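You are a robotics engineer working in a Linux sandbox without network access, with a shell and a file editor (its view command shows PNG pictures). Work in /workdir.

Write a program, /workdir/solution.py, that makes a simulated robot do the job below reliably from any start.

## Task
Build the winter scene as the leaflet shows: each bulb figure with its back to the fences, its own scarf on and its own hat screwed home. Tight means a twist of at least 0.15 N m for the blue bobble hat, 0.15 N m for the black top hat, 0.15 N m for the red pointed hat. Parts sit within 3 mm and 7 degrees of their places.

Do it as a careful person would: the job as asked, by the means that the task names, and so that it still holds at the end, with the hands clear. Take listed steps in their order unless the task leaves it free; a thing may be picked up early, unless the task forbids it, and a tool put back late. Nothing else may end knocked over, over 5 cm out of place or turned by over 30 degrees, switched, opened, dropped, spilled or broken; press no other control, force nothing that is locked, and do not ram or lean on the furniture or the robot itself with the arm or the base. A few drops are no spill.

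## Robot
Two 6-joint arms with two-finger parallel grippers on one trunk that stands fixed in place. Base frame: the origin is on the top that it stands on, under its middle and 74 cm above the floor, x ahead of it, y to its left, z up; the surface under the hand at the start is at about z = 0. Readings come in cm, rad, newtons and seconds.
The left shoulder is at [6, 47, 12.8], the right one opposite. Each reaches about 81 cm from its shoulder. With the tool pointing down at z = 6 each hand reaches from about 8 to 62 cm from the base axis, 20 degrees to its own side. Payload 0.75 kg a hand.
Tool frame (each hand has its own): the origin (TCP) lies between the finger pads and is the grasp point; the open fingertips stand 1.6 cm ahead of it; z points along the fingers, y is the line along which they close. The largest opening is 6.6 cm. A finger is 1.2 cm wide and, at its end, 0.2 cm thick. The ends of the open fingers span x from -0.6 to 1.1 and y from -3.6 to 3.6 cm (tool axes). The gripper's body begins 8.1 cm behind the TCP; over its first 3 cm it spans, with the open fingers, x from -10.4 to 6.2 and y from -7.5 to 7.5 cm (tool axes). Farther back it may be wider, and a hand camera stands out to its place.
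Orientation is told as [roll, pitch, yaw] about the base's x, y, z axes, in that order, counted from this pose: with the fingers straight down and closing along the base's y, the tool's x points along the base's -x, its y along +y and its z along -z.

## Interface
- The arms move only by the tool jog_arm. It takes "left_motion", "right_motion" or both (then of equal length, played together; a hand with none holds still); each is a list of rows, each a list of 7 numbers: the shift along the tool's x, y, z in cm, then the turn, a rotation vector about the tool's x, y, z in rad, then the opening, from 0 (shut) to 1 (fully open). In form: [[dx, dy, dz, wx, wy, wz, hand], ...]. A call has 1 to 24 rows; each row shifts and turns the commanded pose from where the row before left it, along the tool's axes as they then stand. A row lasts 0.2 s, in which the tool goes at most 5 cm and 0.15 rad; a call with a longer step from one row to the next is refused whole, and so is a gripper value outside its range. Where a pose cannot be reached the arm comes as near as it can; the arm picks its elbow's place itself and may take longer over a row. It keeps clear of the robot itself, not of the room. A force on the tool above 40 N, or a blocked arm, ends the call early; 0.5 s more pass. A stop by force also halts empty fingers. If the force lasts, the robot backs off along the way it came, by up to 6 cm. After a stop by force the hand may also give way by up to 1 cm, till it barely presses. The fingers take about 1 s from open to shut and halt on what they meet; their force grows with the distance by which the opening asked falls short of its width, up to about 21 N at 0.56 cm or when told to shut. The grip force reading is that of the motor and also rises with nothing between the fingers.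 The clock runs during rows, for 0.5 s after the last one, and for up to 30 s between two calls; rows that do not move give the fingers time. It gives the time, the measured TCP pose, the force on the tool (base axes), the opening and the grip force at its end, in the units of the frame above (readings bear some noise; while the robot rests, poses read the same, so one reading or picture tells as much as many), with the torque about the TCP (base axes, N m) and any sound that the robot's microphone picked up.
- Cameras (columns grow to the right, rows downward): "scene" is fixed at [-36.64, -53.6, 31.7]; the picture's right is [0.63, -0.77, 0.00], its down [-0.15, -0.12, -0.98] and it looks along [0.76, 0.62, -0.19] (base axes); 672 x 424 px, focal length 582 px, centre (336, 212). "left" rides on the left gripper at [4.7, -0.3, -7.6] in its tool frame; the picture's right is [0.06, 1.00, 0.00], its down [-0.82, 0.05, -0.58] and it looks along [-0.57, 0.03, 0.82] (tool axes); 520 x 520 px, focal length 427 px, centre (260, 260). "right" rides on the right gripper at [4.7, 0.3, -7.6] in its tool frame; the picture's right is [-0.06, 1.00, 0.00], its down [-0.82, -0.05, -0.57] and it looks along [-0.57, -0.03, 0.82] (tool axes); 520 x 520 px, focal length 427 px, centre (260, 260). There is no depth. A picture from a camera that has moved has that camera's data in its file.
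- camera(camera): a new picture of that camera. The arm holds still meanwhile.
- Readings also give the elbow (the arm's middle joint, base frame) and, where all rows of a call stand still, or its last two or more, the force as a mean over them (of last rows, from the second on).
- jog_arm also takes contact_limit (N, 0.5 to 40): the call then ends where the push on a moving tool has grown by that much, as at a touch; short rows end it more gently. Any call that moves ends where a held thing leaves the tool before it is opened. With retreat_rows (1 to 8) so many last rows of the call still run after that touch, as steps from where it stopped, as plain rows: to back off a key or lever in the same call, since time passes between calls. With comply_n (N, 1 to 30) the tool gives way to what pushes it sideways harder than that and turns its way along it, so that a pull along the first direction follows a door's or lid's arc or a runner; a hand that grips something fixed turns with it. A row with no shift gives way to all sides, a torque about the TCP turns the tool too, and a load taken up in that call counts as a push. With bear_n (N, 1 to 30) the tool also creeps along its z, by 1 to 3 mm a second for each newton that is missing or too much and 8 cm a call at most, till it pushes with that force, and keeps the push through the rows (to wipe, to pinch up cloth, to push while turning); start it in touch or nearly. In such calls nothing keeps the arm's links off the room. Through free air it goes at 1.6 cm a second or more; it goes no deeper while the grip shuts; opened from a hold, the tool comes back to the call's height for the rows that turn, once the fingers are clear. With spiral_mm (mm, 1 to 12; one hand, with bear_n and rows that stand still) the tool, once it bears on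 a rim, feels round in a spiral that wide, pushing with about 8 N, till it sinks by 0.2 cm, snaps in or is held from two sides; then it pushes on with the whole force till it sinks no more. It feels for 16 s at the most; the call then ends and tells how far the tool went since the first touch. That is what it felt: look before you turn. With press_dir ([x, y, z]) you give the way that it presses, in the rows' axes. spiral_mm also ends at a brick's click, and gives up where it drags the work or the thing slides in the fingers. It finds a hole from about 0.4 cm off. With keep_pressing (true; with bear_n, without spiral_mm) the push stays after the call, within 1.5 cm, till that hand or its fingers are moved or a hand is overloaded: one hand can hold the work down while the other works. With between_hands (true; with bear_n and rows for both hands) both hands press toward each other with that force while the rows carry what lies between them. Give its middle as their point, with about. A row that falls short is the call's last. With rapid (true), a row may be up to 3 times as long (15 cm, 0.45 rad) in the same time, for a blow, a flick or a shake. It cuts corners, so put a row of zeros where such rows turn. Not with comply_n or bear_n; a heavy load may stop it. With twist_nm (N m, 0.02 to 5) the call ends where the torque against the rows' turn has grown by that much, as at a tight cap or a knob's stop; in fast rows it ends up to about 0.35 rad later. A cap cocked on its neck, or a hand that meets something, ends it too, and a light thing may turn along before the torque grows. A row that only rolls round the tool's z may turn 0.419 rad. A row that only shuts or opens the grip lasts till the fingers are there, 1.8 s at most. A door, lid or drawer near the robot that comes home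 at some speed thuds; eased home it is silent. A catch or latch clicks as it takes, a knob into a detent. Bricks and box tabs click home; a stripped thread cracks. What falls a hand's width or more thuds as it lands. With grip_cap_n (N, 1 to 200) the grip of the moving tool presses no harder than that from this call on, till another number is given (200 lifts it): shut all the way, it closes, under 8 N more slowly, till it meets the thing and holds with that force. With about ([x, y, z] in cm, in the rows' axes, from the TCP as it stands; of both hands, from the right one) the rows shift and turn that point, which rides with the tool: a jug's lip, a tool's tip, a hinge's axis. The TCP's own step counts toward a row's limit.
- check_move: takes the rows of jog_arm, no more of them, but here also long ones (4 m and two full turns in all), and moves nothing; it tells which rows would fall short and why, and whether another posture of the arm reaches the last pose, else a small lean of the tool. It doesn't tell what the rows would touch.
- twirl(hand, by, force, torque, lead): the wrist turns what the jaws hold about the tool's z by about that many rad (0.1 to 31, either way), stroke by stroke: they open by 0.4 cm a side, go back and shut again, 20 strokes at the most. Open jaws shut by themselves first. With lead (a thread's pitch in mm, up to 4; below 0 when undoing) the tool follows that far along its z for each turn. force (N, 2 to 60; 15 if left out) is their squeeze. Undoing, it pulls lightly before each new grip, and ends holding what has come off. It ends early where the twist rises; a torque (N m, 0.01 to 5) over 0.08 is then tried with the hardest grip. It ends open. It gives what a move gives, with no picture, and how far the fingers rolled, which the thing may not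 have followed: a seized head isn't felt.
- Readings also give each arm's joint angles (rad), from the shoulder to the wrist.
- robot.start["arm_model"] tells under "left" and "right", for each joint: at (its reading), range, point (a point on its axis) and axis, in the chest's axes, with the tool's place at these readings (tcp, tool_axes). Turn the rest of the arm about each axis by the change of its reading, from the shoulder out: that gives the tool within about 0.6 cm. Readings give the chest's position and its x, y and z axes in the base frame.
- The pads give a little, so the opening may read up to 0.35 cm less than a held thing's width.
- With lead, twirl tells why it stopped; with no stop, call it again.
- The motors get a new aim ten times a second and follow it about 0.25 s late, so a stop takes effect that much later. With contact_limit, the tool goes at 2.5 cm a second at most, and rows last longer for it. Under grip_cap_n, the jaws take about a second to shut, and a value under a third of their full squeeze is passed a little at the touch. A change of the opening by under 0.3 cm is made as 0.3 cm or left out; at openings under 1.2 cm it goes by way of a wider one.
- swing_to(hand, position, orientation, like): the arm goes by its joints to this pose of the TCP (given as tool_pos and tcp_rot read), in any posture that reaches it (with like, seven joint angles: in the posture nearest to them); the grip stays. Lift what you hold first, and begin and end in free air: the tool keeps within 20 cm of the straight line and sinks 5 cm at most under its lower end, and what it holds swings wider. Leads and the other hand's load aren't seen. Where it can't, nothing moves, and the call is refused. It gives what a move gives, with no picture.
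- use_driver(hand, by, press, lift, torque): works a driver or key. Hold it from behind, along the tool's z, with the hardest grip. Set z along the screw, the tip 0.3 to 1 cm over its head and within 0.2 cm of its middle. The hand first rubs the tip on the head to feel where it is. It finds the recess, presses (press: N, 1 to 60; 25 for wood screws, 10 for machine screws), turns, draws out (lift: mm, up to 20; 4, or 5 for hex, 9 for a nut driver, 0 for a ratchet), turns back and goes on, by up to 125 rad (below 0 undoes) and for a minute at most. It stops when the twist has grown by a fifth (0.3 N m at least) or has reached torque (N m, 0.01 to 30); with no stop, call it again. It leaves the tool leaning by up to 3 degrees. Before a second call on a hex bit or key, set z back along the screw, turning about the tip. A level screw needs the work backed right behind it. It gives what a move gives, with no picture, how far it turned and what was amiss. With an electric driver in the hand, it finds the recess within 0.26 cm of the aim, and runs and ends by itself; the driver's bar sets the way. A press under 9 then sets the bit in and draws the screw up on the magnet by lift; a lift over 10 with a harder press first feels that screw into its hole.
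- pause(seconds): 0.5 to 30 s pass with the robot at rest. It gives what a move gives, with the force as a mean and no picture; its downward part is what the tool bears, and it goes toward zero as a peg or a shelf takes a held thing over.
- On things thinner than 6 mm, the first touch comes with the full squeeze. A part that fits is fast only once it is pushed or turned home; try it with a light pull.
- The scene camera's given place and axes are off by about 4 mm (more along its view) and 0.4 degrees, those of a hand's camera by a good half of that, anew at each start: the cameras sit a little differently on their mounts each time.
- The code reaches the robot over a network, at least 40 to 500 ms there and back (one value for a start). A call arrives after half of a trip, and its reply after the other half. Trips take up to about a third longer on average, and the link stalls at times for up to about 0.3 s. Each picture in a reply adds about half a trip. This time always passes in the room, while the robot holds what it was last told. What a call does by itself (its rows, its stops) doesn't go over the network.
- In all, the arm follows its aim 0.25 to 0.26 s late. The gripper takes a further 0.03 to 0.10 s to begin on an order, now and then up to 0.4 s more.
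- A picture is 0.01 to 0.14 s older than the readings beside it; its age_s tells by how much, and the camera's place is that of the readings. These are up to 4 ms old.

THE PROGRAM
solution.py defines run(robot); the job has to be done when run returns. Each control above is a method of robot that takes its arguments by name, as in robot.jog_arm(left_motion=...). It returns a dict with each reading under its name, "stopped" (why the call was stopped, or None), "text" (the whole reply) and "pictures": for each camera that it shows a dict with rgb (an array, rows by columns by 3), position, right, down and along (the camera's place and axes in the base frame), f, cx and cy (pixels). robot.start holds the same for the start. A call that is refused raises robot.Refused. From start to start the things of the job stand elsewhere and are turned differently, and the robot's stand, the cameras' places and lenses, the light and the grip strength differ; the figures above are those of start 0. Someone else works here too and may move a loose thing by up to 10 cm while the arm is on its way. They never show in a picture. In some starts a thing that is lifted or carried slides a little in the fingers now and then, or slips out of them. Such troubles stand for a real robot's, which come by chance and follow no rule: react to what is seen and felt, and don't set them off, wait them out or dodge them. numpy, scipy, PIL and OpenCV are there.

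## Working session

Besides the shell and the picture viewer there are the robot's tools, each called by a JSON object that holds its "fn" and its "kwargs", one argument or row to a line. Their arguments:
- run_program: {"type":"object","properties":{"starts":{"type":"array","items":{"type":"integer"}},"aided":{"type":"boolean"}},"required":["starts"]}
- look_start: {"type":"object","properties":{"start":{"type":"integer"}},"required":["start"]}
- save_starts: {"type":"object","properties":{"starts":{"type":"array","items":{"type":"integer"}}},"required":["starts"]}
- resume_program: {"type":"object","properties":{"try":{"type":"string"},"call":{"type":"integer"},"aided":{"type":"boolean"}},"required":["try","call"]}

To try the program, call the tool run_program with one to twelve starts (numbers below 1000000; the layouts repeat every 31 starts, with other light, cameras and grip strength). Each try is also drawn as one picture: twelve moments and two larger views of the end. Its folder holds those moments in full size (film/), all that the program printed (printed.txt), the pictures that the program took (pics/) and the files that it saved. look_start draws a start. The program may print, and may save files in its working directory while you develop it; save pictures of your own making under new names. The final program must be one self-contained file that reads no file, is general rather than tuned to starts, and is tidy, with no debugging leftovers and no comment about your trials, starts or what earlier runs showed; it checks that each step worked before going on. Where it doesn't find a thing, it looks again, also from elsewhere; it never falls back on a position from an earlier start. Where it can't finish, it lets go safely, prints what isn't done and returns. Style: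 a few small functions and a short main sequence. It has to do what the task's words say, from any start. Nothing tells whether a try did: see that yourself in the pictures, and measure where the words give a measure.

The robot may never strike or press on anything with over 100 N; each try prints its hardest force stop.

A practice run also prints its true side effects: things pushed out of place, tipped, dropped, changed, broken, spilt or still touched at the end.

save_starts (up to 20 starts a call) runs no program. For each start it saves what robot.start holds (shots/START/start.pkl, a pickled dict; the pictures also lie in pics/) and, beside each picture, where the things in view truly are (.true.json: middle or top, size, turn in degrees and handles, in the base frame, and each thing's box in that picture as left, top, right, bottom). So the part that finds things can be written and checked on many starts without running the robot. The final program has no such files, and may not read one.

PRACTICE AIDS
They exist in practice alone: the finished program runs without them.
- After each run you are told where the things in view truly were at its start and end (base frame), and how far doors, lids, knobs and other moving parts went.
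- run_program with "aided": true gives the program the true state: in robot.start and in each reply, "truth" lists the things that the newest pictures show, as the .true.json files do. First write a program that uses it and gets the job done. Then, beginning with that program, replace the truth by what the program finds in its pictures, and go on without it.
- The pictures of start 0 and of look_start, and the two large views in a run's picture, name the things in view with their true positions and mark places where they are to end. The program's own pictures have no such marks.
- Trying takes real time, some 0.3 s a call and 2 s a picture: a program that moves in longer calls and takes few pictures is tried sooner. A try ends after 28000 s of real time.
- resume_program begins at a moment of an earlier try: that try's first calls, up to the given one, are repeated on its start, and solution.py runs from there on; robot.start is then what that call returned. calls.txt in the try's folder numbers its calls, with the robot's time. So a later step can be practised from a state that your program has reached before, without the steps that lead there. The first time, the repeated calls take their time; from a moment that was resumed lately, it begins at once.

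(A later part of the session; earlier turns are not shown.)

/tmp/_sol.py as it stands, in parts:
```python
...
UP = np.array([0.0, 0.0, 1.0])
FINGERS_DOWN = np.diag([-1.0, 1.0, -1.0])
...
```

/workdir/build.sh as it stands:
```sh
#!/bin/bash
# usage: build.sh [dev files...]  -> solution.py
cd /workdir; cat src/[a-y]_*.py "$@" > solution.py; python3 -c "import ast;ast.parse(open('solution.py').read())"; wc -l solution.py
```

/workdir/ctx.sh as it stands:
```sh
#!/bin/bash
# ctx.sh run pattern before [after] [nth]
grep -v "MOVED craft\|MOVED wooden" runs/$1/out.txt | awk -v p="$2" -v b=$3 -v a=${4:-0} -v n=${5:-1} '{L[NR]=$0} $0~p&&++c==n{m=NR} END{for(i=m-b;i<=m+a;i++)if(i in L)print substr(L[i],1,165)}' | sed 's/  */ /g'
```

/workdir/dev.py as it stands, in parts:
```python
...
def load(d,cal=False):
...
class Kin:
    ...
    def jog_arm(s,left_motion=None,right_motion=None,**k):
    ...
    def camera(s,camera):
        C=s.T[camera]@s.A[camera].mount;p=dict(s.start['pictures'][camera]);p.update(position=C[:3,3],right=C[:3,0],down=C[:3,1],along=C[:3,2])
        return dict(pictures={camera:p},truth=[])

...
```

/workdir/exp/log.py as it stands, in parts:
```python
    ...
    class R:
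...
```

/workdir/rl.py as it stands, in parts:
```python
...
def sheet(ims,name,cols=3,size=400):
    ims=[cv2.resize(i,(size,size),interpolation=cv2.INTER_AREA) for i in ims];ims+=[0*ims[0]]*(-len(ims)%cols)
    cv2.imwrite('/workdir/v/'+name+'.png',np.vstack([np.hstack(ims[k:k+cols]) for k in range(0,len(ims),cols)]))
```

```bash
cd /workdir && ./ctx.sh 082_start179 "== bobble" 0 75
```

```text
 956 == bobble hat 1 cpu96 real998 mem417 call418
 969 near [98, 99] m1.15(l0.47 s0.68 n166) Terr[0.14 0.11 0.24] tilt 0/0 
 969 plan right p30 @[-0. 0. 1.8] in
 980 last 100 m0.70(l0.32 s0.68 n84) [-0. 0.09 -0.1 ] Terr[0.13 0.21 0.14] tilt 0/0
 987 grasp right 3.43 [ 0.01 0. -0.13]
 1021 base s0.47 n56 d[ 0.03 -0.11 0. ] t0.1 y0.0
 1021 load [102, 103, 104] s0.43 n105 d[ 0.06 -0.2 -0.1 ] t1.7 y-0.0 Tmm[-1. 0. 0.1] tilt 2/1
 1038 lineup 16s d[-0.02 0.02 0.05] t1.0 y-0.2
 1046 BLOCKED d[0.15 0.02 1.13] t0.2 y-0.0
 1055 !!MOVED penguin bulb [39.1, 9.6, 6.5] -169.0 0 -> [39.2, 9.7, 8.2] -172.0 2
 1055 !!MOVED yellow scarf ring [39.1, 9.7, 7.4] 88.0 3 -> [39.2, 9.7, 9.2] 85.0 2
Trying again: the penguin is no longer where it was.
 1078 ease True [-0.38 0.16 -0.58]
 1084 !!MOVED penguin bulb [39.3, 9.7, 8.5] -173.0 2 -> [39.5, 9.5, 7.8] -173.0 2
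 1084 !!MOVED yellow scarf ring [39.2, 9.7, 9.5] 85.0 2 -> [39.4, 9.5, 8.8] 85.0 2
Trying again: the penguin is no longer where it was.
 1113 !!MOVED penguin bulb [39.5, 9.5, 7.8] -173.0 2 -> [39.2, 9.7, 8.4] -173.0 2
 1113 !!MOVED yellow scarf ring [39.5, 9.5, 8.8] 84.0 2 -> [39.2, 9.7, 9.4] 84.0 2
Trying again: the penguin is no longer where it was.
 1122 put_away
 1122 set_down
 1128 !! stopped in row 23 (right hand): the force on the tool passed its limit at 50 N (the readings are fro [] [(array([ 0.97, 0.06, 1.96, 0.65, 1.12, -1.99])
 1128 set_down
 1139 !!MOVED penguin bulb [39.2, 9.7, 8.2] -173.0 2 -> [17.1, -9.5, 5.8] -88.0 0
 1139 !!MOVED yellow scarf ring [39.2, 9.7, 9.2] 84.0 2 -> [17.0, -9.5, 6.7] 167.0 1
 1146 load [116, 117, 118] s0.59 n106 d[-0.11 0.31 0.04] t4.3 y0.0 Tmm[193.7 76.1 -6.7] tilt 4/2
 1157 home d[-0.15 -0.14 -0. ] t0.4 y-0.2 [-5.2 -7.7 8.9] 3.33
 1176 review
 1208 near yellow scarf [120, 121, 122, 123] m-0.18(l-0.19 s0.12 n15) Terr[22.93 18.57 0.6 ] tilt 0/1 | d[ 0.21 0.73 -0.07] t0.0 y2.3
 1208 near red scarf [120, 121, 122, 123] m1.06(l0.37 s0.69 n203) Terr[ 0. -0.05 -0.09] tilt 0/1 | d[-0. 0.12 -0.06] t0.0 y5.1
 1208 near purple scarf [120, 121, 122, 123] m0.78(l0.14 s0.82 n118) Terr[ 0.07 -0.07 -0.06] tilt 5/4 | d[ 0.01 0.07 -0.02] t4.9 y-0.1
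 1208 == yellow scarf 3 cpu111 real1185 mem417 call522
 1220 near [124, 125] m-0.18(l-0.19 s0.09 n14) Terr[22.2 19.26 0.53] tilt 10/1 | d[-0.43 0.03 -0.14] t9.6 y-0.0
 1225 near [124, 125, 126] m-0.19(l-0.21 s0.12 n26) Terr[22.58 18.94 0.75] tilt 13/1 | d[-0.24 0.4 0.09] t13.1 y-5.1
 1230 near [124, 125, 126, 127] m-0.21(l-0.23 s0.10 n29) Terr[22.56 18.95 0.74] tilt 13/1 | d[-0.24 0.37 0.08] t12.5 y0.4
 1273 find yellow scarf [128, 129, 130, 131, 132, 133, 134, 135] m-0.16(l-0.25 s0.35 n39) Terr[27.13 35.6 -6.21] tilt 12/1
 1373 find yellow scarf 20 m0.64(l0.19 s0.45 n200) Terr[ 27.67 -30.71 -5.52] tilt 0/1
 1386 near [156, 157] m0.22(l0.05 s0.35 n74) Terr[ 27.54 -30.77 -5.75] tilt 0/1 
 1386 find yellow scarf [156, 157] m0.32(l0.09 s0.42 n85) Terr[ 28.18 -30.07 -5.01] tilt 17/1
 1392 near [156, 157, 158] m0.39(l0.09 s0.39 n113) Terr[ 28.19 -30.08 -4.62] tilt 9/1 
 1392 find yellow scarf [156, 157, 158] m0.49(l0.17 s0.40 n118) Terr[ 30.8 -31.94 -3.98] tilt 11/1
 1402 near [156, 157, 158, 159] m0.55(l0.16 s0.39 n157) Terr[ 28.53 -30.36 -4.96] tilt 15/1 
 1402 find yellow scarf [156, 157, 158, 159] m0.60(l0.18 s0.42 n166) Terr[ 28.52 -30.35 -4.91] tilt 16/1
 1408 plan right p40 @[0. 0. 0.8] in
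Trying again: the yellow scarf is no longer where it was.
 1424 review
 1454 near penguin [163, 164, 165, 166] m-0.14(l-0.24 s0.20 n72) Terr[22.32 18.95 0.75] tilt 7/0 yaw-75 | d[-0.91 -0.17 0.18] t7.0 y5.4
 1454 near red scarf [163, 164, 165, 166] m1.04(l0.36 s0.68 n199) Terr[-0.02 -0.05 -0.07] tilt 0/1 | d[-0. 0.1 -0.05] t0.0 y0.6
 1454 near purple scarf [163, 164, 165, 166] m0.80(l0.15 s0.82 n120) Terr[ 0.04 -0.03 -0.05] tilt 5/4 | d[-0.05 0.07 -0.02] t4.7 y3.0
 1454 == penguin 3 cpu129 real1336 mem417 call618
 1468 near [167, 168] m-0.16(l-0.20 s0.16 n44) Terr[22.02 18.78 0.17] tilt 0/0 yaw-86 | d[ 0.1 0.04 -0.45] t0.0 y-5.5
 1468 find penguin [167, 168] m-0.10(l-0.19 s0.18 n73) Terr[21.9 21.24 -1.44] tilt 104/0 yaw1
 1474 near [167, 168, 169] m-0.17(l-0.23 s0.14 n62) Terr[22.05 18.85 0.16] tilt 0/0 yaw-85 | d[ 0.07 -0.02 -0.45] t0.0 y-4.4
 1474 find penguin [167, 168, 169] m-0.17(l-0.21 s0.11 n58) Terr[24.1 21.39 -3.66] tilt 109/0 yaw166
 1480 near [167, 168, 169, 170] m-0.13(l-0.24 s0.17 n102) Terr[22.06 18.86 0.19] tilt 0/0 yaw-84 | d[ 0.05 -0.03 -0.43] t0.0 y-3.3
 1480 find penguin [167, 168, 169, 170] m-0.15(l-0.23 s0.12 n93) Terr[22.68 21.9 -2.28] tilt 107/0 yaw-30
 1539 find penguin [171, 172, 173, 174, 175, 176, 177, 178] m0.09(l-0.17 s0.26 n162) Terr[36.7 15.5 1.01] tilt 6/0 yaw-1
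 1648 find penguin 20 m0.49(l0.00 s0.49 n321) Terr[ 0.55 -0.54 0.73] tilt 0/0 yaw2
Trying again: the penguin is not found.
 1662 review
 1691 near red scarf [200, 201, 202, 203] m1.02(l0.34 s0.68 n200) Terr[-0.04 -0.05 -0.03] tilt 0/1 | d[-0.01 0.08 0. ] t0.0 y-0.0
 1691 near purple scarf [200, 201, 202, 203] m0.74(l0.15 s0.79 n112) Terr[-0. -0.06 -0.05] tilt 4/4 | d[-0.05 0.02 -0.01] t4.4 y0.3
 1691 == penguin 4 cpu147 real1480 mem417 call705
 1733 find penguin [204, 205, 206, 207, 208, 209, 210, 211] m0.33(l-0.06 s0.39 n192) Terr[37.61 21.12 -0.29] tilt 8/0 yaw-4
 1836 find penguin 20 m0.91(l0.23 s0.68 n569) Terr[ 0.11 0.01 -0.02] tilt 0/0 yaw0
 1848 near [232, 233] m0.87(l0.16 s0.71 n245) face Terr[ 0.01 -0.04 -0.14] tilt 0/0 yaw1 
 1848 find penguin [232, 233] m0.87(l0.17 s0.70 n241) face Terr[ 0. -0.04 -0.15] tilt 0/0 yaw1
 1855 plan right p30 @[ 0. 0. 10.2] in
 1860 last 235 m0.20(l-0.02 s0.56 n61) [-0.04 -0.02 0.02] Terr[-0.04 -0.06 -0.13] tilt 0/0 yaw1
 1868 grasp right 2.41 [-0.03 -0.03 0.12]
 1872 !!MOVED yellow scarf ring [17.0, -9.5, 6.7] 167.0 1 -> [17.0, -9.5, 9.5] 168.0 1
 1892 !!MOVED yellow scarf ring [17.0, -9.5, 9.5] 168.0 1 -> [39.2, 9.3, 9.7] 86.0 1
 1901 base s0.96 n108 d[-0.1 -0. -0. ] t0.0 y-0.1
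 1901 load [237, 238, 239] s0.59 n255 d[-0.2 0.23 0.09] t0.2 y-0.3 Tmm[-1. -0. -0.6] tilt 0/0 yaw-0
 1910 lineup 9s d[ 0.02 -0. 0.1 ] t0.1 y-0.2
 1923 home d[-0.1 -0.07 -0.01] t0.4 y0.0 [4.4 9.8 6.7] 2.41
```

```bash
cd /workdir && ./ctx.sh 082_start181 "== bobble" 0 32
```

```text
 745 == bobble hat 1 cpu104 real810 mem417 call385
 760 near [93, 94] m1.11(l0.48 s0.62 n155) Terr[0.35 0.17 0.12] tilt 0/0 
 760 plan right p10 @[0. 0. 1.7] in
 764 last 95 m0.70(l0.35 s0.66 n80) [ 0.02 0.02 -0. ] Terr[0.37 0.19 0.11] tilt 0/0
 769 grasp right 3.37 [-0.01 0. 0.06]
 810 base s0.44 n72 d[-0.22 0.02 -0. ] t0.1 y-0.0
 810 load [97, 98, 99] s0.56 n136 d[ 0.22 -0.1 -0.07] t0.5 y0.0 Tmm[ 1.7 -1.1 1.8] tilt 0/1
 816 lineup 6s d[-0.07 -0.03 -0.11] t0.5 y-0.5
 821 BLOCKED d[ 0.06 -0.06 1.14] t0.2 y-0.5
 846 base s0.41 n74 d[ 0.14 -0.11 0.01] t0.3 y-0.1
 846 load [100, 101, 102] s0.51 n136 d[ 0.07 0.01 -0.2 ] t1.9 y0.0 Tmm[ 0.1 -1.3 -0.3] tilt 2/1
 853 lineup 7s d[0.02 0.04 0.09] t0.2 y0.1
 866 home d[ 0.26 0.11 -0.08] t0.6 y-0.1 [5.2 9.7 7.6] 3.37
 872 == bobble hat 2 cpu110 real921 mem417 call451
 875 !!MOVED penguin bulb [34.2, 3.5, 6.5] 135.0 0 -> [35.6, 2.9, 7.6] 142.0 0
 875 !!MOVED yellow scarf ring [34.2, 3.6, 7.4] -59.0 4 -> [35.6, 3.0, 8.5] -52.0 3
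 881 near [103, 104] m1.05(l0.42 s0.66 n145) Terr[-0.05 0.11 -0.01] tilt 0/0 | d[ 0.11 -1.44 1.18] t0.5 y0.1
 884 retrieve
 893 near [106, 107] m0.75(l0.10 s0.65 n179) face Terr[ 0.04 0.08 -0.03] tilt 0/0 yaw1 | d[-1.44 -0.56 1.15] t0.0 y7.6
 893 find penguin [106, 107] m0.43(l0.01 s0.48 n131) Terr[ 0.2 0.1 -0.19] tilt 7/0 yaw15
 902 near [106, 107, 108] m0.76(l0.11 s0.64 n216) face Terr[ 0.04 0.08 -0.02] tilt 0/0 yaw0 | d[-1.44 -0.56 1.17] t0.0 y7.4
 902 bring_back
 902 == penguin 3 cpu115 real944 mem417 call464
 918 near [109, 110] m0.73(l0.14 s0.59 n279) face Terr[ 0.1 -0.05 1.52] tilt 0/0 yaw1 
 925 near [109, 110, 111] m0.80(l0.22 s0.58 n422) face Terr[0.01 0.06 1.55] tilt 0/0 yaw-0 | d[-1.44 -0.53 1.16] t0.0 y7.0
 931 plan left p10 @[ 0. 0. 11.8] in
 940 last 113 m0.35(l0.01 s0.60 n84) [-0.02 0.01 -0. ] Terr[-0.01 0.08 1.54] tilt 0/0 yaw-0
 946 grasp left 3.5 [ 0.05 -0.08 -0.04]
 952 !!MOVED yellow scarf ring [35.6, 3.0, 8.5] -52.0 3 -> [35.6, 2.9, 11.2] -51.0 3
 952 !!MOVED blue bobble hat [35.6, 2.9, 14.2] -81.0 0 -> [35.7, 2.8, 16.9] -80.0 0
 962 !!MOVED yellow scarf ring [35.6, 2.9, 11.2] -51.0 3 -> [34.0, 3.5, 9.6] -59.0 3
 962 !!MOVED blue bobble hat [35.7, 2.8, 16.9] -80.0 0 -> [34.1, 3.4, 15.2] -88.0 0
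 969 base s0.84 n163 d[-0. 0.02 0. ] t0.0 y0.1
```

```bash
cd /workdir && cat > _t.py <<'EOF'
import pickle,sys
name,lo,hi=sys.argv[1],int(sys.argv[2]),int(sys.argv[3]);words=sys.argv[4:]
f=open(f'runs/{name}/log.pkl','rb')
for i in range(hi+1):
    r=pickle.load(f)
    if i>=lo:print(i,round(r['t']),r['side'],[(t['name'][:8],t['centre'],t['tilt'],t['yaw']) for t in r['truth'] if any(w in t['name'] for w in words) and 'yaw' in t],[r['read'][s+'_tool_pos'] for s in r['loads']])
EOF
python3 _t.py 082_start179 102 113 bobble penguin; python3 _t.py 082_start181 97 104 bobble penguin; grep -h -B2 BLOCKED runs/0{68,73,74,82}_*/out.txt | grep BLOCKED | awk '{print $0}' | wc -l; for d in runs/0{68,73,74,82}_*; do awk '/== /{th=$3" "$4} /BLOCKED/{ if (th ~ /hat/) print FILENAME, th, $0}' $d/out.txt; done | sed 's/  */ /g; s/runs.//; s/.out.txt//' | head -40
```

```text
121
068_start144 bobble hat 1168 BLOCKED d[-0.02 0.14 1.46] t0.4 y-0.1
073_start154 pointed hat 1484 BLOCKED d[0.01 0.06 1.51] t0.1 y-0.1
074_start158 bobble hat 1175 BLOCKED d[ 0.06 -0.1 1.19] t0.2 y0.6
074_start169 top hat 1484 BLOCKED d[-0.02 0.03 1.32] t0.8 y0.0
074_start170 top hat 1160 BLOCKED d[ 0.04 -0.12 1.3 ] t0.5 y-0.3
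082_start176 pointed hat 1270 BLOCKED d[ 0.12 -0.05 1.74] t0.6 y0.3
082_start176 bobble hat 1660 BLOCKED d[0.02 0.01 1.29] t0.4 y0.1
082_start179 bobble hat 1046 BLOCKED d[0.15 0.02 1.13] t0.2 y-0.0
082_start181 bobble hat 821 BLOCKED d[ 0.06 -0.06 1.14] t0.2 y-0.5Traceback (most recent call last):
  File "/workdir/_t.py", line 6, in <module>
    if i>=lo:print(i,round(r['t']),r['side'],[(t['name'][:8],t['centre'],t['tilt'],t['yaw']) for t in r['truth'] if any(w in t['name'] for w in words) and 'yaw' in t],[r['read'][s+'_tool_pos'] for s in r['loads']])
                     ~~~~~^^^^^^^^
TypeError: type NoneType doesn't define __round__ method
Traceback (most recent call last):
  File "/workdir/_t.py", line 6, in <module>
    if i>=lo:print(i,round(r['t']),r['side'],[(t['name'][:8],t['centre'],t['tilt'],t['yaw']) for t in r['truth'] if any(w in t['name'] for w in words) and 'yaw' in t],[r['read'][s+'_tool_pos'] for s in r['loads']])
                     ~~~~~^^^^^^^^
TypeError: type NoneType doesn't define __round__ method
```

```bash
cd /workdir && cat src/c_models.py
```

```text
def finger(side):
    tip = grid((-0.12, 0.82), (0, 0.12), (1.6,))
    root = grid((-3.3, 2.4), (0.3, 2.6), (-4.3, -8))
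    return Block(np.r_[tip, root] * [1, side, 1])


FINGERS = [Shape(finger(side), spacing=0.6) for side in (-1, 1)]
HAND = Shape(box(2.8, 7.5, (-10.3, -8)), box((2.8, 6.3), 1.4, (-10, -7.2)), box((-10.6, -2.8), 2.6, (-14, -9.3)),
             box(2.8, 3.2, (-23, -10.3)), spacing=1.2)
LIMB = Shape(Lathe([(0, -3, "black"), (3.8, -2, "black"), (3.8, 32, "black"), (0, 33.5, "black")]), spacing=3)
TRUNK = Shape(Lathe([(0, 0, "mirror"), (6, 0, "mirror"), (6, 12, "blue"), (3, 14, "blue"), (3, 40, "blue"), (0, 40, "blue")]),
              spacing=3)
ARM_BASE = Shape(Lathe([(r, z, "black") for r, z in ((0, 0), (11.5, 0), (11.5, 2), (7, 2), (7, 14), (0, 14))]),
                 box((-19, 0), 6, (0, 7)), spacing=3)


def hand_pieces(tool, width):
    """The hand's shapes with their poses."""
    return [(HAND, tool)] + [(shape, tool @ shift(y=side * width / 2)) for shape, side in zip(FINGERS, (-1, 1))]


def arc(radius, z, first, last, paint, count=6):
    """A stretch of a ball's profile, between two latitudes in degrees."""
    return [(radius * np.cos(a), z + radius * np.sin(a), paint) for a in np.linspace(first, last, count) * DEG]


FACINGS = np.arange(-180, 180, 2) * DEG


def log_colour(paint):
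    darkest, lightest, red, blue, _ = PAINTS[paint]
    return (darkest + lightest) / 2 + np.array([red, 0, blue]) - (red + blue) / 3


def bulb(body, waist, face, *patches):
    """A figure that faces its own -y; its patches of paint are (z, half height, half angle, paint).

    For each patch it has a mark: points all round the figure at that height, the half angle, and the change of colour.
    """
    ball = arc(3.0, 4.4, -60, -7, body, 7)[:-1] + [(2.98, 4.05, waist)] + arc(3.0, 4.4, 7.6, 28, body, 4)
    neck = [(2.18, 6.5, body), (1.92, 7.0, face), (1.52, 8.0, face), (1.33, 8.9, face)]
    cap = [(1.27, 9.3, "mirror"), (1.27, 11.1, "black"), (0.85, 11.38, "black"), (0, 11.48, "black")]
    shape = Shape(Lathe([(0, 1.4, "white"), (1.45, 1.4, "white")] + ball + neck + cap), box(1.35, 1.35, (0, 1.4), "brown", True))
    heights, radii = np.array([(z, r) for r, z, _ in ball + neck + cap]).T
    around = np.arctan2(shape.points[:, 0], -shape.points[:, 1])
    for z, tall, wide, paint in patches:
        shape.paints[np.hypot((shape.points[:, 2] - z) / tall, around / (wide * DEG)) < 0.9] = PAINT[paint]
        levels = z + tall * np.array([-0.35, 0, 0.35])
        belt = np.stack(np.broadcast_arrays(*np.multiply.outer([np.sin(FACINGS), -np.cos(FACINGS)], np.interp(levels, heights, radii)),
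                                            levels), -1)
        shape.marks.append((belt, wide * DEG, log_colour(paint) - log_colour(body if z < 7 else face)))
    return shape


def tree():
    profile = [(0, 0, "brown"), (0.3, 0, "brown"), (0.385, 0.1, "brown"), (0.385, 2.8, "leaf")]
    for r, z in ((1.97, 2.8), (1.97, 3.9), (1.1, 5), (1.55, 5), (1.55, 5.9), (0.75, 7.1), (1.17, 7.1), (1.15, 7.95), (0, 9.8)):
        profile.append((r, z, "leaf"))
    return Shape(Lathe(profile), spacing=0.4)


def fence():
    post = [(r, z, "stick") for r, z in ((0, 0), (0.15, 0), (0.235, 0.1), (0.235, 5.6), (0.15, 5.7), (0, 5.7))]
    picket = np.r_[grid((-0.5, 0.5), (-0.22, 0.22), (1.65, 5.7)), grid((0,), (-0.22, 0.22), (6.4,))]
    rails = [box(3.9, y, z, "stick") for y in ((-0.4, -0.22), (0.22, 0.4)) for z in ((2.2, 3.1), (4.3, 5.2))]
    return Shape(*rails, *(Lathe(post, x) for x in (-3, 3)), *(Block(picket + [x, 0, 0], "stick") for x in (-1.6, 0, 1.6)),
                 spacing=0.4)


def scarf(paint):
    section = (2.2, 0), (2.7, 0), (2.84, 0.25), (2.84, 0.75), (2.7, 1), (2.2, 1), (2.08, 0.75), (2.08, 0.25), (2.2, 0)
    return Shape(Lathe([(r, z, paint) for r, z in section]), spacing=0.4)


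def hat(brim, body, crown):
    inside = [(0, 2.1, body), (1.37, 2.1, body), (1.37, 0.3, brim), (1.5, 0, brim)]
    return Shape(Lathe(inside + [(2.1, 0, brim), (2.1, 0.4, brim)] + crown), spacing=0.4)


def board(*rails):
    return Shape(box(12, 13, (0, 0.8), "wood"), *(box(11, y, (0.8, z), "wood") for y, z in rails), spacing=1.5)


PENGUIN = bulb("black", "black", "black", (4.4, 2.1, 46, "white"), (8.35, 0.95, 49, "white"))
SNOWMAN = bulb("white", "white", "white", *((z, 0.22, 5, "black") for z in (4.05, 5.05, 6.0)), (8.3, 0.2, 11, "brown"))
ELF = bulb("green", "black", "skin", *((z, 0.15, 8, "yellow") for z in (3.95, 4.9, 5.75)), (8.12, 0.2, 11, "red"))
TREE, FENCE = tree(), fence()
BOBBLE_HAT = hat("white", "blue", [(1.7, 0.4, "blue"), (1.7, 2.35, "blue"), (1.5, 2.9, "blue"), (0.9, 3.35, "blue")]
                 + arc(0.55, 4.0, -60, 90, "white"))
TOP_HAT = hat("black", "black", [(1.72, 0.4, "red"), (1.72, 1.1, "black"), (1.72, 3.43, "black"), (0, 3.43, "black")])
POINTED_HAT = hat("white", "red", [(1.72, 0.4, "red"), (1.72, 2.3, "red")] + arc(0.57, 5.6, -60, 90, "white"))
FIGURE_BOARD = board(((4.5, 9.5), 2.3), ((-3.2, -0.8), 2.3), ((-10.2, -7.8), 2.3))
HAT_BOARD = board(((-7.8, -7.0), 1.5), ((-5.0, -4.2), 1.5))
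LEAFLET = Shape(Block(np.r_[grid((-22, 22), (-9.6, 9.6), (0,)), grid((-22, 22), (-2, 2), (26.5,))]), spacing=5)
WALLS = Shape(box(60, (65.5, 80), (0, 70)), box((36, 50), 80, (0, 70)), spacing=20)  # from midway between the boards
UNSEEN = Shape(box((15, 70), 70, (0, 13)), box((48, 80), 70, (0, 30)), box((66, 80), 70, (0, 70)), box(80, (62, 80), (0, 70)),
               spacing=20)
```

```bash
cd /workdir && sed -i "s/round(r\['t'\])/r['read']['time_s']/" _t.py; python3 _t.py 082_start179 102 113 bobble penguin; python3 _t.py 082_start181 97 104 bobble penguin; grep -n " 10[3-5][0-9]\.[0-9] s" runs/082_start179/calls.txt | cut -d: -f2 | tr '\n' ';'
```

```text
102 1011.3 left [('penguin ', [39.1, 9.6, 6.5], 0, -169.0), ('blue bob', [39.3, 9.4, 14.6], 0, 100.0)] [[39.04, 9.1, 14.51]]
103 1021.1 left [('penguin ', [39.1, 9.6, 6.5], 0, -169.0), ('blue bob', [39.3, 9.3, 14.8], 1, 100.0)] [[39.08, 9.03, 14.66]]
104 1021.1 right [('penguin ', [39.1, 9.6, 6.5], 0, -169.0), ('blue bob', [39.3, 9.3, 14.8], 1, 100.0)] [[39.08, 9.03, 14.66]]
105 1054.8 left [('penguin ', [39.2, 9.7, 8.2], 2, -172.0), ('blue bob', [39.0, 9.6, 14.8], 2, 94.0)] [[38.77, 9.38, 14.69]]
106 1062.7 left [('penguin ', [39.2, 9.7, 8.3], 2, -172.0), ('blue bob', [39.0, 9.6, 14.9], 2, 94.0)] [[38.76, 9.33, 14.82]]
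107 1062.7 right [('penguin ', [39.2, 9.7, 8.3], 2, -172.0), ('blue bob', [39.0, 9.6, 14.9], 2, 94.0)] [[38.76, 9.33, 14.82]]
108 1074.7 left [('penguin ', [39.3, 9.7, 8.5], 2, -173.0), ('blue bob', [39.0, 9.5, 15.1], 2, 94.0)] [[38.78, 9.28, 15.02]]
109 1084.0 left [('penguin ', [39.5, 9.5, 7.8], 2, -173.0), ('blue bob', [39.2, 9.4, 14.4], 2, 94.0)] [[38.93, 9.13, 14.26]]
110 1093.4 left [('penguin ', [39.5, 9.5, 7.8], 2, -173.0), ('blue bob', [39.2, 9.4, 14.4], 2, 94.0)] [[38.96, 9.15, 14.32]]
111 1093.4 right [('penguin ', [39.5, 9.5, 7.8], 2, -173.0), ('blue bob', [39.2, 9.4, 14.4], 2, 94.0)] [[38.96, 9.15, 14.32]]
112 1100.7 left [('penguin ', [39.5, 9.5, 7.8], 2, -173.0), ('blue bob', [39.2, 9.4, 14.4], 2, 94.0)] [[38.97, 9.14, 14.34]]
113 1112.7 left [('penguin ', [39.2, 9.7, 8.4], 2, -173.0), ('blue bob', [39.0, 9.5, 15.0], 2, 94.0)] [[38.78, 9.28, 14.91]]
97 796.9 left [('penguin ', [34.2, 3.5, 6.5], 0, 134.0), ('blue bob', [34.5, 3.5, 15.0], 1, -89.0)] [[34.07, 3.74, 15.43]]
98 809.5 left [('penguin ', [34.2, 3.5, 6.5], 0, 134.0), ('blue bob', [34.4, 3.5, 15.2], 1, -89.0)] [[34.09, 3.75, 15.63]]
99 809.5 right [('penguin ', [34.2, 3.5, 6.5], 0, 134.0), ('blue bob', [34.4, 3.5, 15.2], 1, -89.0)] [[34.09, 3.75, 15.63]]
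100 833.0 left [('penguin ', [34.2, 3.5, 6.5], 0, 135.0), ('blue bob', [34.3, 3.2, 15.0], 1, -88.0)] [[33.96, 3.45, 15.43]]
101 846.0 left [('penguin ', [34.2, 3.5, 6.5], 0, 135.0), ('blue bob', [34.3, 3.2, 14.9], 1, -88.0)] [[33.98, 3.44, 15.33]]
102 846.0 right [('penguin ', [34.2, 3.5, 6.5], 0, 135.0), ('blue bob', [34.3, 3.2, 14.9], 1, -88.0)] [[33.98, 3.44, 15.33]]
103 875.3 left [('penguin ', [35.6, 2.9, 7.6], 0, 142.0), ('blue bob', [35.6, 2.9, 14.2], 0, -81.0)] []
104 880.9 left [('penguin ', [35.6, 2.9, 7.6], 0, 142.0), ('blue bob', [35.6, 2.9, 14.2], 0, -81.0)] []
450 1031.7 s jog_arm;451 1034.7 s jog_arm;452 1037.5 s jog_arm;453 1038.9 s jog_arm;454 1040.3 s jog_arm;455 1041.6 s jog_arm;456 1042.9 s jog_arm;457 1044.2 s jog_arm;458 1045.7 s jog_arm;459 1047.3 s jog_arm;460 1048.9 s jog_arm;461 1054.8 s jog_arm;462 1055.2 s camera;
```

```bash
cd /workdir && sed -n 444,454p runs/082_start181/calls.txt | tr '\n' ';'; cat exp/pk.py; sed -n 1,400p src/b_shapes.py | grep -n "def \|^class " | head -40
```

```text
444 861.7 s jog_arm;445 862.7 s jog_arm;446 863.7 s jog_arm;447 864.6 s jog_arm;448 865.6 s jog_arm;449 866.4 s jog_arm;450 867.6 s jog_arm;451 871.6 s jog_arm;452 875.3 s jog_arm;453 875.4 s camera;454 880.9 s jog_arm;import pickle
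def run(robot):
    import sys;sys.stdout=open('out.txt','w',buffering=1);np.set_printoptions(precision=2,suppress=True,linewidth=170)
    def show(tag):
        r=robot.pause(seconds=.5);c=robot.camera(camera='right');s=robot.camera(camera='scene');cv2.imwrite('r%s.png'%tag,c['pictures']['right']['rgb'][...,::-1]);cv2.imwrite('s%s.png'%tag,s['pictures']['scene']['rgb'][...,::-1])
        print(tag,r['right_grip_width'],r['right_tool_pos'],r['right_tcp_rot'],r['right_joint angles'],r['right_force'],[(t['name'][:5],t['centre'],t['tilt']) for t in c['truth']+s['truth'] if any(w in t['name'] for w in('pointed','elf'))])
    show(0)
    robot.jog_arm(right_motion=[[0,0,0,0,0,0,6.35/6.6]]);show(1)
    for k in range(4):robot.jog_arm(right_motion=[[0,0,0,0,0,-.24,6.35/6.6]]*2);show(2+k)
16:def thinned(points, spacing):
22:class Lathe:
26:    def __init__(self, profile, x=0.0):
45:    def skin(self):
48:    def distance(self, points):
55:    def outline(self, eye):
66:class Block:
69:    def __init__(self, corners, paint="black", creases=False):
84:    def skin(self):
95:    def distance(self, points):
98:    def outline(self, eye):
106:def box(x, y, z, paint="black", creases=False):
111:class Shape:
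114:    def __init__(self, *solids, spacing=0.5):
123:    def distance(self, points):
127:    def outline(self, eye):
133:    def topped(self, other, z):
143:    def looks(self):
160:class PlaqueShape(Shape):
167:    def __init__(self):
179:    def square(centre, half, step, sign):
188:    def outline(self, eye):
```

```bash
cd /workdir && cat > exp/pk.py <<'EOF'
def run(robot):
    import sys;sys.stdout=open('out.txt','w',buffering=1);np.set_printoptions(precision=2,suppress=True,linewidth=170)
    def show(tag):
        r=robot.pause(seconds=.5);c=robot.camera(camera='right');s=robot.camera(camera='left');cv2.imwrite('r%s.png'%tag,c['pictures']['right']['rgb'][...,::-1]);cv2.imwrite('s%s.png'%tag,s['pictures']['left']['rgb'][...,::-1])
        print(tag,r['right_grip_width'],r['right_tool_pos'],r['right_tcp_rot'],r['right_force'],[(t['name'][:5],t['centre'],t['tilt'],t['yaw']) for t in s['truth'] if any(w in t['name'] for w in('bobble','penguin'))])
    show(0)
    for k in range(4):robot.jog_arm(right_motion=[[0,0,-.3,0,0,0,6.35/6.6]]*3);show(1+k)
EOF
./build.sh exp/pk.py
```

```text
2206 solution.py
```

{"fn": "resume_program", "kwargs": {
  "try": "082_start181",
  "call": 450,
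  "aided": true
}}

```text
start 181: the program ran to its end; ended at 879 s after 19 calls; force stops 0; side effects: snow hat0 is still touched; picture: runs/083_start181/film.png
truly, at the start (base frame, cm): pale blue plaque middle [25.9, 8.0, 0.9], turned 135.0 degrees; penguin bulb middle [39.4, 37.9, 6.6], turned -91.0 degrees; yellow scarf ring middle [26.0, -30.3, 2.0], turned 90.0 degrees; snowman bulb middle [39.2, 30.4, 6.6], turned -1.0 degrees; elf bulb middle [39.6, 45.4, 6.6], turned -91.0 degrees; wooden fir tree middle [30.6, 46.1, 5.7], turned 89.0 degrees; craft stick fence middle [23.5, 44.3, 4.0], turned -91.0 degrees; wooden fir tree middle [30.2, 30.1, 5.7], turned 89.0 degrees; craft stick fence middle [23.3, 32.3, 4.0], turned -91.0 degrees; blue bobble hat middle [44.1, -26.5, 3.1], turned 2.0 degrees; black top hat middle [34.6, -23.2, 2.5], turned -137.0 degrees; red pointed hat middle [43.2, -19.1, 2.2], turned -65.0 degrees; hat board middle [32.0, -22.5, 0.8], turned -90.0 degrees; winter scene leaflet middle [58.0, 7.5, 13.3], turned -90.0 degrees; figure board middle [32.4, 38.0, 1.2], turned -91.0 degrees
truly, at the end (base frame, cm): pale blue plaque middle [25.9, 8.0, 0.9], turned 135.0 degrees; penguin bulb middle [35.6, 2.5, 7.6], turned 128.0 degrees; yellow scarf ring middle [35.6, 2.6, 8.6], turned -65.0 degrees; snowman bulb middle [27.9, 10.0, 6.5], turned 135.0 degrees; red scarf ring middle [27.9, 10.0, 7.4], turned 59.0 degrees; elf bulb middle [21.6, 16.4, 6.5], turned 135.0 degrees; purple scarf ring middle [21.5, 16.3, 7.4], turned 95.0 degrees; wooden fir tree middle [30.6, 46.1, 5.7], turned 89.0 degrees; craft stick fence middle [23.5, 44.3, 4.0], turned -91.0 degrees; wooden fir tree middle [30.2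, 30.1, 5.7], turned 89.0 degrees; craft stick fence middle [23.2, 32.3, 4.0], turned -91.0 degrees; blue bobble hat middle [35.5, 2.5, 14.2], turned -94.0 degrees; black top hat middle [34.6, -23.2, 2.5], turned -137.0 degrees; red pointed hat middle [43.2, -19.1, 2.2], turned -65.0 degrees; winter scene leaflet middle [58.0, 7.5, 13.3], turned -90.0 degrees; hat board middle [32.0, -22.5, 0.8], turned -90.0 degrees
```

```bash
cd /workdir && cat runs/083_start181/out.txt; python3 -c "
from rl import sheet
import cv2
d='runs/083_start181/'
sheet([cv2.imread(d+n+'.png')[...,::-1] for n in('r0','r1','r3','s0','s1','s3')],'a',3,400)"
```

```text
0 6.36 [33.87, 3.89, 13.83] [-0.056, -0.258, 1.074] [-3.4, -7.0, -2.8] [('pengu', [34.8, 3.3, 7.0], 7, 134.0), ('blue ', [35.5, 3.0, 13.6], 7, -88.0)]
1 6.36 [33.76, 3.69, 13.92] [-0.056, -0.246, 1.071] [-1.8, -3.4, -4.3] [('pengu', [34.8, 3.2, 7.1], 7, 134.0), ('blue ', [35.4, 2.7, 13.7], 7, -88.0)]
2 6.36 [33.67, 3.55, 14.33] [-0.056, -0.239, 1.07] [0.5, 0.1, -4.7] [('pengu', [34.8, 3.1, 7.5], 6, 134.0), ('blue ', [35.3, 2.6, 14.1], 6, -88.0)]
3 6.36 [33.56, 3.31, 15.43] [-0.057, -0.244, 1.07] [0.0, 1.3, -2.9] [('pengu', [35.5, 2.5, 7.6], 2, 128.0), ('blue ', [35.3, 2.6, 14.2], 2, -94.0)]
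4 6.36 [33.48, 3.11, 16.18] [-0.058, -0.241, 1.068] [0.2, 0.6, -3.9] [('pengu', [35.6, 2.5, 7.6], 1, 128.0), ('blue ', [35.5, 2.5, 14.2], 1, -94.0)]
```

View /workdir/v/a.png

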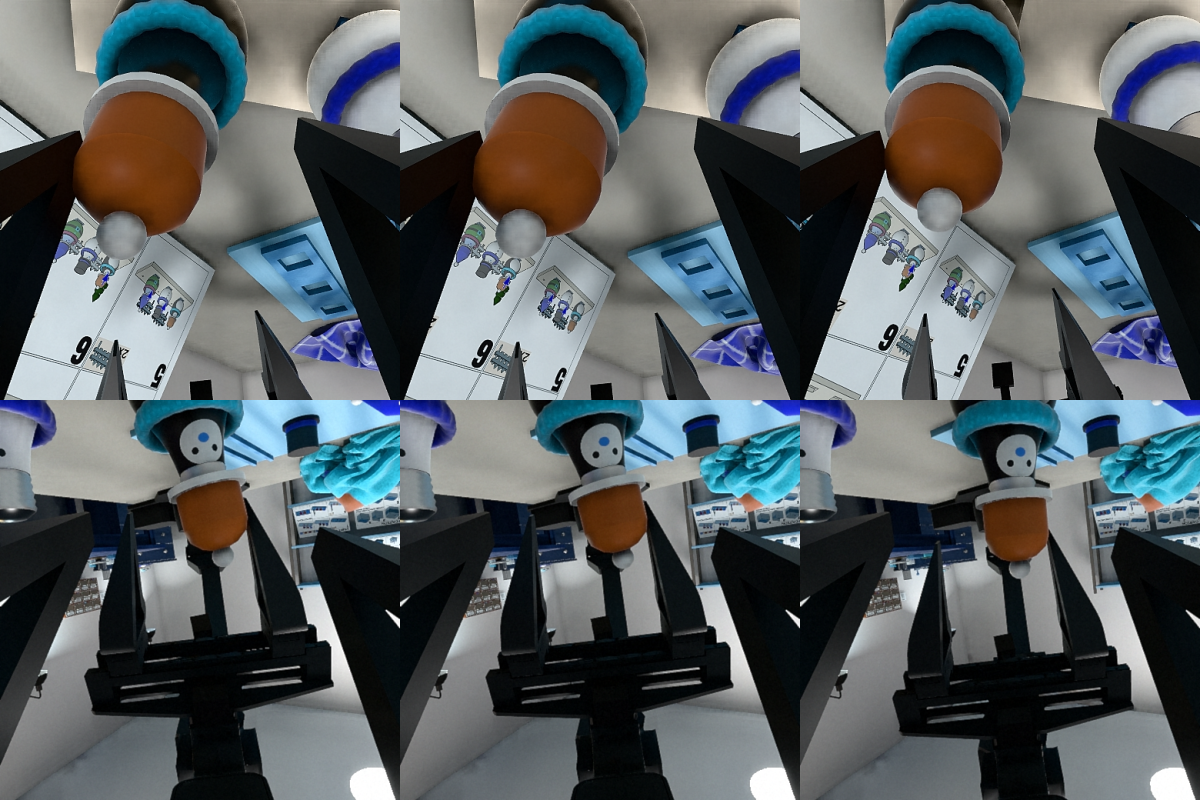

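```bash
cd /workdir && cat > exp/pk.py <<'EOF'
def run(robot):
    import sys;sys.stdout=open('out.txt','w',buffering=1);np.set_printoptions(precision=2,suppress=True,linewidth=170)
    def show(tag):
        r=robot.pause(seconds=.5);s=robot.camera(camera='left')
        print(tag,r['right_grip_width'],r['right_tool_pos'],r['right_force'],[(t['name'][:5],t['centre'],t['tilt'],t['yaw']) for t in s['truth'] if any(w in t['name'] for w in('bobble','penguin'))])
    J=lambda rows:robot.jog_arm(right_motion=rows)
    show(0)
    J([[0,0,-.2,0,0,0,0]]*5);show('up')
    J([[0,0,.2,0,0,0,0]]*6);show('down')
    J([[0,0,0,0,0,-.05,0]]*8);show('left')
    J([[0,0,-.2,0,0,0,0]]*6);show('up')
    J([[0,0,.2,0,0,0,0]]*6);show('down')
    J([[0,0,0,0,0,0,4/6.6]]);show('open')
    J([[0,0,0,0,0,.05,4/6.6]]*7);show('rolled')
    J([[0,0,0,0,0,0,6.35/6.6]]);show('wide')
EOF
./build.sh exp/pk.py
```

```text
2214 solution.py
```

{"fn": "resume_program", "kwargs": {
  "try": "082_start181",
  "call": 449,
  "aided": true
}}

```text
start 181: the program ran to its end; ended at 891 s after 26 calls; force stops 0; side effects: none; picture: runs/084_start181/film.png
truly, at the start (base frame, cm): pale blue plaque middle [25.9, 8.0, 0.9], turned 135.0 degrees; penguin bulb middle [39.4, 37.9, 6.6], turned -91.0 degrees; yellow scarf ring middle [26.0, -30.3, 2.0], turned 90.0 degrees; snowman bulb middle [39.2, 30.4, 6.6], turned -1.0 degrees; elf bulb middle [39.6, 45.4, 6.6], turned -91.0 degrees; wooden fir tree middle [30.6, 46.1, 5.7], turned 89.0 degrees; craft stick fence middle [23.5, 44.3, 4.0], turned -91.0 degrees; wooden fir tree middle [30.2, 30.1, 5.7], turned 89.0 degrees; craft stick fence middle [23.3, 32.3, 4.0], turned -91.0 degrees; blue bobble hat middle [44.1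, -26.5, 3.1], turned 2.0 degrees; black top hat middle [34.6, -23.2, 2.5], turned -137.0 degrees; red pointed hat middle [43.2, -19.1, 2.2], turned -65.0 degrees; hat board middle [32.0, -22.5, 0.8], turned -90.0 degrees; winter scene leaflet middle [58.0, 7.5, 13.3], turned -90.0 degrees; figure board middle [32.4, 38.0, 1.2], turned -91.0 degrees
truly, at the end (base frame, cm): pale blue plaque middle [26.1, 8.3, 0.9], turned 136.0 degrees; penguin bulb middle [34.3, 5.0, 6.7], turned 136.0 degrees; yellow scarf ring middle [34.3, 5.2, 7.7], turned -53.0 degrees; snowman bulb middle [28.1, 10.3, 6.5], turned 136.0 degrees; red scarf ring middle [28.1, 10.3, 7.4], turned 61.0 degrees; elf bulb middle [21.6, 16.5, 6.5], turned 136.0 degrees; purple scarf ring middle [21.5, 16.5, 7.4], turned 97.0 degrees; wooden fir tree middle [30.6, 46.1, 5.7], turned 89.0 degrees; craft stick fence middle [23.5, 44.3, 4.0], turned -91.0 degrees; wooden fir tree middle [30.2, 30.1, 5.7], turned 89.0 degrees; craft stick fence middle [23.2, 32.3, 4.0], turned -91.0 degrees; blue bobble hat middle [34.1, 6.2, 13.2], turned -90.0 degrees; black top hat middle [34.6, -23.2, 2.5], turned -137.0 degrees; red pointed hat middle [43.2, -19.1, 2.2], turned -65.0 degrees; winter scene leaflet middle [58.0, 7.5, 13.3], turned -90.0 degrees; hat board middle [32.0, -22.5, 0.8], turned -90.0 degrees
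```

```bash
cd /workdir && cat runs/084_start181/out.txt
```

```text
0 3.37 [33.77, 3.85, 13.55] [-3.1, -5.4, -3.6] [('pengu', [34.2, 3.6, 6.5], 0, 135.0), ('blue ', [34.2, 3.7, 13.1], 0, -88.0)]
up 3.37 [33.72, 3.69, 13.83] [-1.1, -1.5, -4.3] [('pengu', [34.2, 3.5, 6.8], 0, 135.0), ('blue ', [34.1, 3.5, 13.4], 0, -88.0)]
down 3.34 [33.89, 4.04, 13.95] [0.5, 1.6, 0.0] [('pengu', [34.3, 3.7, 6.9], 2, 135.0), ('blue ', [34.3, 3.9, 13.5], 2, -87.0)]
left 0.0 [33.9, 4.1, 13.92] [-1.9, -3.6, -0.8] [('pengu', [34.3, 5.0, 6.7], 11, 136.0), ('blue ', [34.1, 6.2, 13.2], 11, -90.0)]
up 0.0 [33.71, 3.75, 14.05] [-0.1, -1.4, -3.7] [('pengu', [34.3, 5.0, 6.7], 11, 136.0), ('blue ', [34.1, 6.2, 13.2], 11, -90.0)]
down 0.0 [33.91, 4.17, 14.2] [2.2, 2.9, 1.8] [('pengu', [34.3, 5.0, 6.7], 11, 136.0), ('blue ', [34.1, 6.2, 13.2], 11, -90.0)]
open 4.0 [33.91, 4.16, 14.17] [0.7, 0.8, 1.9] [('pengu', [34.3, 5.0, 6.7], 11, 136.0), ('blue ', [34.1, 6.2, 13.2], 11, -90.0)]
rolled 4.0 [33.88, 4.18, 14.0] [0.4, -0.4, -0.4] [('pengu', [34.3, 5.0, 6.7], 11, 136.0), ('blue ', [34.1, 6.2, 13.2], 11, -90.0)]
wide 6.29 [33.87, 4.11, 14.0] [-2.5, -6.0, -1.1] [('pengu', [34.3, 5.0, 6.7], 11, 136.0), ('blue ', [34.1, 6.2, 13.2], 11, -90.0)]
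```

```bash
cd /workdir && for d in runs/0{5,6,7,8}*_start*; do [ -f $d/out.txt ] && awk -v d=$d '/== /{th=$3" "$4" "$5} / plan /{pl=$3" "$4} /!!MOVED.*bulb/{ if (th ~ /hat/ && last!=th) {print d, th, pl, $0; last=th}}' $d/out.txt; done | sed 's/  */ /g; s/runs.//' | cut -c1-160 | tail -32; ls -d runs/0{5,6,7,8}*_start* | wc -l
```

```text
052_start42 bobble hat 6 1367 !!MOVED penguin bulb [18.0, 11.6, 7.6] -24.0 0 -> [24.1, 17.1, 4.5] -51.0 100
053_start42 bobble hat 6 1367 !!MOVED penguin bulb [18.0, 11.6, 7.6] -24.0 0 -> [24.1, 17.1, 4.5] -51.0 100
054_start42 bobble hat 6 1367 !!MOVED penguin bulb [18.0, 11.6, 7.6] -24.0 0 -> [24.1, 17.1, 4.5] -51.0 100
062_start69 pointed hat 2 right p60 1775 !!MOVED snowman bulb [34.8, 7.8, 6.5] -96.0 0 -> [34.6, 8.1, 6.5] -98.0 0
062_start74 pointed hat 2 right p60 1376 !!MOVED elf bulb [25.1, 8.4, 6.5] -165.0 0 -> [29.4, -0.8, 4.3] -162.0 110
062_start74 pointed hat 5 right p70 1903 !!MOVED elf bulb [29.4, -0.8, 4.3] -162.0 110 -> [29.7, -0.6, 6.5] -161.0 109
067_start74 pointed hat 3 1377 !!MOVED elf bulb [25.1, 8.4, 6.5] -165.0 0 -> [27.8, 1.9, 4.4] -158.0 103
068_start132 bobble hat 2 right p0 1172 !!MOVED penguin bulb [23.4, -2.8, 6.5] 20.0 0 -> [23.4, -1.8, 6.7] 19.0 11
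068_start132 top hat 3 right p10 1422 !!MOVED penguin bulb [23.2, -2.0, 6.6] 20.0 9 -> [23.2, -2.4, 6.5] 18.0 0
068_start140 pointed hat 3 right p70 1555 !!MOVED penguin bulb [38.7, 3.9, 6.5] -146.0 0 -> [39.1, 3.9, 6.5] -148.0 0
068_start140 bobble hat 5 right p20 1856 !!MOVED penguin bulb [39.1, 3.9, 6.5] -147.0 0 -> [40.2, 4.0, 6.7] -148.0 12
068_start140 bobble hat 7 left p20 2244 !!MOVED penguin bulb [39.1, 3.9, 6.5] -149.0 0 -> [40.2, 3.9, 6.7] -147.0 12
073_start155 pointed hat 3 right p80 1611 !!MOVED snowman bulb [29.8, 4.8, 6.5] -10.0 0 -> [29.5, 4.5, 6.5] -12.0 0
073_start155 pointed hat 4 right p80 1666 !!MOVED elf bulb [38.5, 3.0, 6.5] -10.0 0 -> [38.3, 2.7, 6.5] -10.0 0
074_start161 pointed hat 3 right p70 1533 !!MOVED elf bulb [42.2, -4.1, 6.5] 18.0 0 -> [47.5, -8.5, 4.2] 77.0 111
074_start162 pointed hat 3 right p60 2051 !!MOVED elf bulb [34.3, -1.3, 6.5] -94.0 0 -> [33.9, -1.0, 6.5] -95.0 0
074_start166 pointed hat 3 left p80 1992 !!MOVED elf bulb [35.9, 6.4, 6.5] -22.0 0 -> [35.6, 6.1, 6.5] -23.0 0
074_start168 top hat 3 right p20 1963 !!MOVED penguin bulb [23.8, 4.1, 6.5] -3.0 0 -> [23.7, 4.5, 6.5] -4.0 0
074_start168 pointed hat 2 right p60 2127 !!MOVED elf bulb [41.8, 4.0, 6.5] -2.0 0 -> [46.2, 21.2, 2.7] -89.0 98
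074_start170 pointed hat 3 right p70 1587 !!MOVED elf bulb [42.6, 5.0, 6.5] -7.0 0 -> [42.4, 4.7, 6.5] -8.0 0
077_start161 pointed hat 5 1567 !!MOVED elf bulb [42.2, -4.1, 6.5] 15.0 0 -> [48.0, -0.3, 5.1] -72.0 76
080_start161 pointed hat 4 1536 !!MOVED snowman bulb [33.5, -6.7, 6.5] 15.0 0 -> [33.1, -6.8, 6.5] 16.0 5
082_start179 bobble hat 1 right p30 1055 !!MOVED penguin bulb [39.1, 9.6, 6.5] -169.0 0 -> [39.2, 9.7, 8.2] -172.0 2
082_start181 bobble hat 2 right p10 875 !!MOVED penguin bulb [34.2, 3.5, 6.5] 135.0 0 -> [35.6, 2.9, 7.6] 142.0 0
82
```

```bash
cd /workdir && cat > exp/pk.py <<'EOF'
def run(robot):
    import sys;sys.stdout=open('out.txt','w',buffering=1);np.set_printoptions(precision=2,suppress=True,linewidth=170)
    S=SIDE;O='left' if S=='right' else 'right'
    def show(tag):
        r=robot.pause(seconds=.5);s=robot.camera(camera=O);c=robot.camera(camera=S)
        print(tag,r[S+'_grip_width'],r[S+'_tool_pos'],r[S+'_force'],list({t['name'][:5]:(t['centre'],t['tilt'],t['yaw']) for t in s['truth']+c['truth'] if any(w in t['name'] for w in WORDS)}.items()))
        return r
    J=lambda rows,w:robot.jog_arm(**{S+'_motion':[[*map(float,x),w/6.6] for x in rows]})
    r=show(0);R=Rotation.from_euler("xyz",r[S+"_tcp_rot"]).as_matrix()@FINGERS_DOWN;up=R.T@UP;pad=np.array([0,0,.8])
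    def spin(a,w,n=7):
        t=up*a/n;J([[*np.cross(t,-pad),*t]]*n,w)
    Z=[[0]*6]
    exec(PLAN)
    J(Z,6.35);show('wide')
    J([[0,0,-.3,0,0,0]]*10,6.35);show('up')
EOF
cat > exp/r.py <<'EOF'
SIDE='right';WORDS=('bobble','penguin');PLAN="J(Z,4);show('open');spin(-.35,4);show('spun cw')"
EOF
./build.sh exp/pk.py exp/r.py
```

```text
2215 solution.py
```

{"fn": "resume_program", "kwargs": {
  "try": "082_start181",
  "call": 449,
  "aided": true
}}

```text
start 181: the program ran to its end; ended at 880 s after 19 calls; force stops 0; side effects: none; picture: runs/085_start181/film.png
truly, at the start (base frame, cm): pale blue plaque middle [25.9, 8.0, 0.9], turned 135.0 degrees; penguin bulb middle [39.4, 37.9, 6.6], turned -91.0 degrees; yellow scarf ring middle [26.0, -30.3, 2.0], turned 90.0 degrees; snowman bulb middle [39.2, 30.4, 6.6], turned -1.0 degrees; elf bulb middle [39.6, 45.4, 6.6], turned -91.0 degrees; wooden fir tree middle [30.6, 46.1, 5.7], turned 89.0 degrees; craft stick fence middle [23.5, 44.3, 4.0], turned -91.0 degrees; wooden fir tree middle [30.2, 30.1, 5.7], turned 89.0 degrees; craft stick fence middle [23.3, 32.3, 4.0], turned -91.0 degrees; blue bobble hat middle [44.1, -26.5, 3.1], turned 2.0 degrees; black top hat middle [34.6, -23.2, 2.5], turned -137.0 degrees; red pointed hat middle [43.2, -19.1, 2.2], turned -65.0 degrees; hat board middle [32.0, -22.5, 0.8], turned -90.0 degrees; winter scene leaflet middle [58.0, 7.5, 13.3], turned -90.0 degrees; figure board middle [32.4, 38.0, 1.2], turned -91.0 degrees
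truly, at the end (base frame, cm): pale blue plaque middle [25.9, 8.0, 0.9], turned 135.0 degrees; penguin bulb middle [34.2, 3.6, 6.5], turned 134.0 degrees; yellow scarf ring middle [34.2, 3.7, 7.4], turned -59.0 degrees; snowman bulb middle [27.9, 10.0, 6.5], turned 135.0 degrees; red scarf ring middle [27.9, 10.0, 7.4], turned 59.0 degrees; elf bulb middle [21.6, 16.4, 6.5], turned 135.0 degrees; purple scarf ring middle [21.5, 16.3, 7.4], turned 95.0 degrees; wooden fir tree middle [30.6, 46.1, 5.7], turned 89.0 degrees; craft stick fence middle [23.5, 44.3, 4.0], turned -91.0 degrees; wooden fir tree middle [30.2, 30.1, 5.7], turned 89.0 degrees; craft stick fence middle [23.2, 32.3, 4.0], turned -91.0 degrees; blue bobble hat middle [34.2, 3.6, 13.1], turned -88.0 degrees; black top hat middle [34.6, -23.2, 2.5], turned -137.0 degrees; red pointed hat middle [43.2, -19.1, 2.2], turned -65.0 degrees; winter scene leaflet middle [58.0, 7.5, 13.3], turned -90.0 degrees; hat board middle [32.0, -22.5, 0.8], turned -90.0 degrees
```

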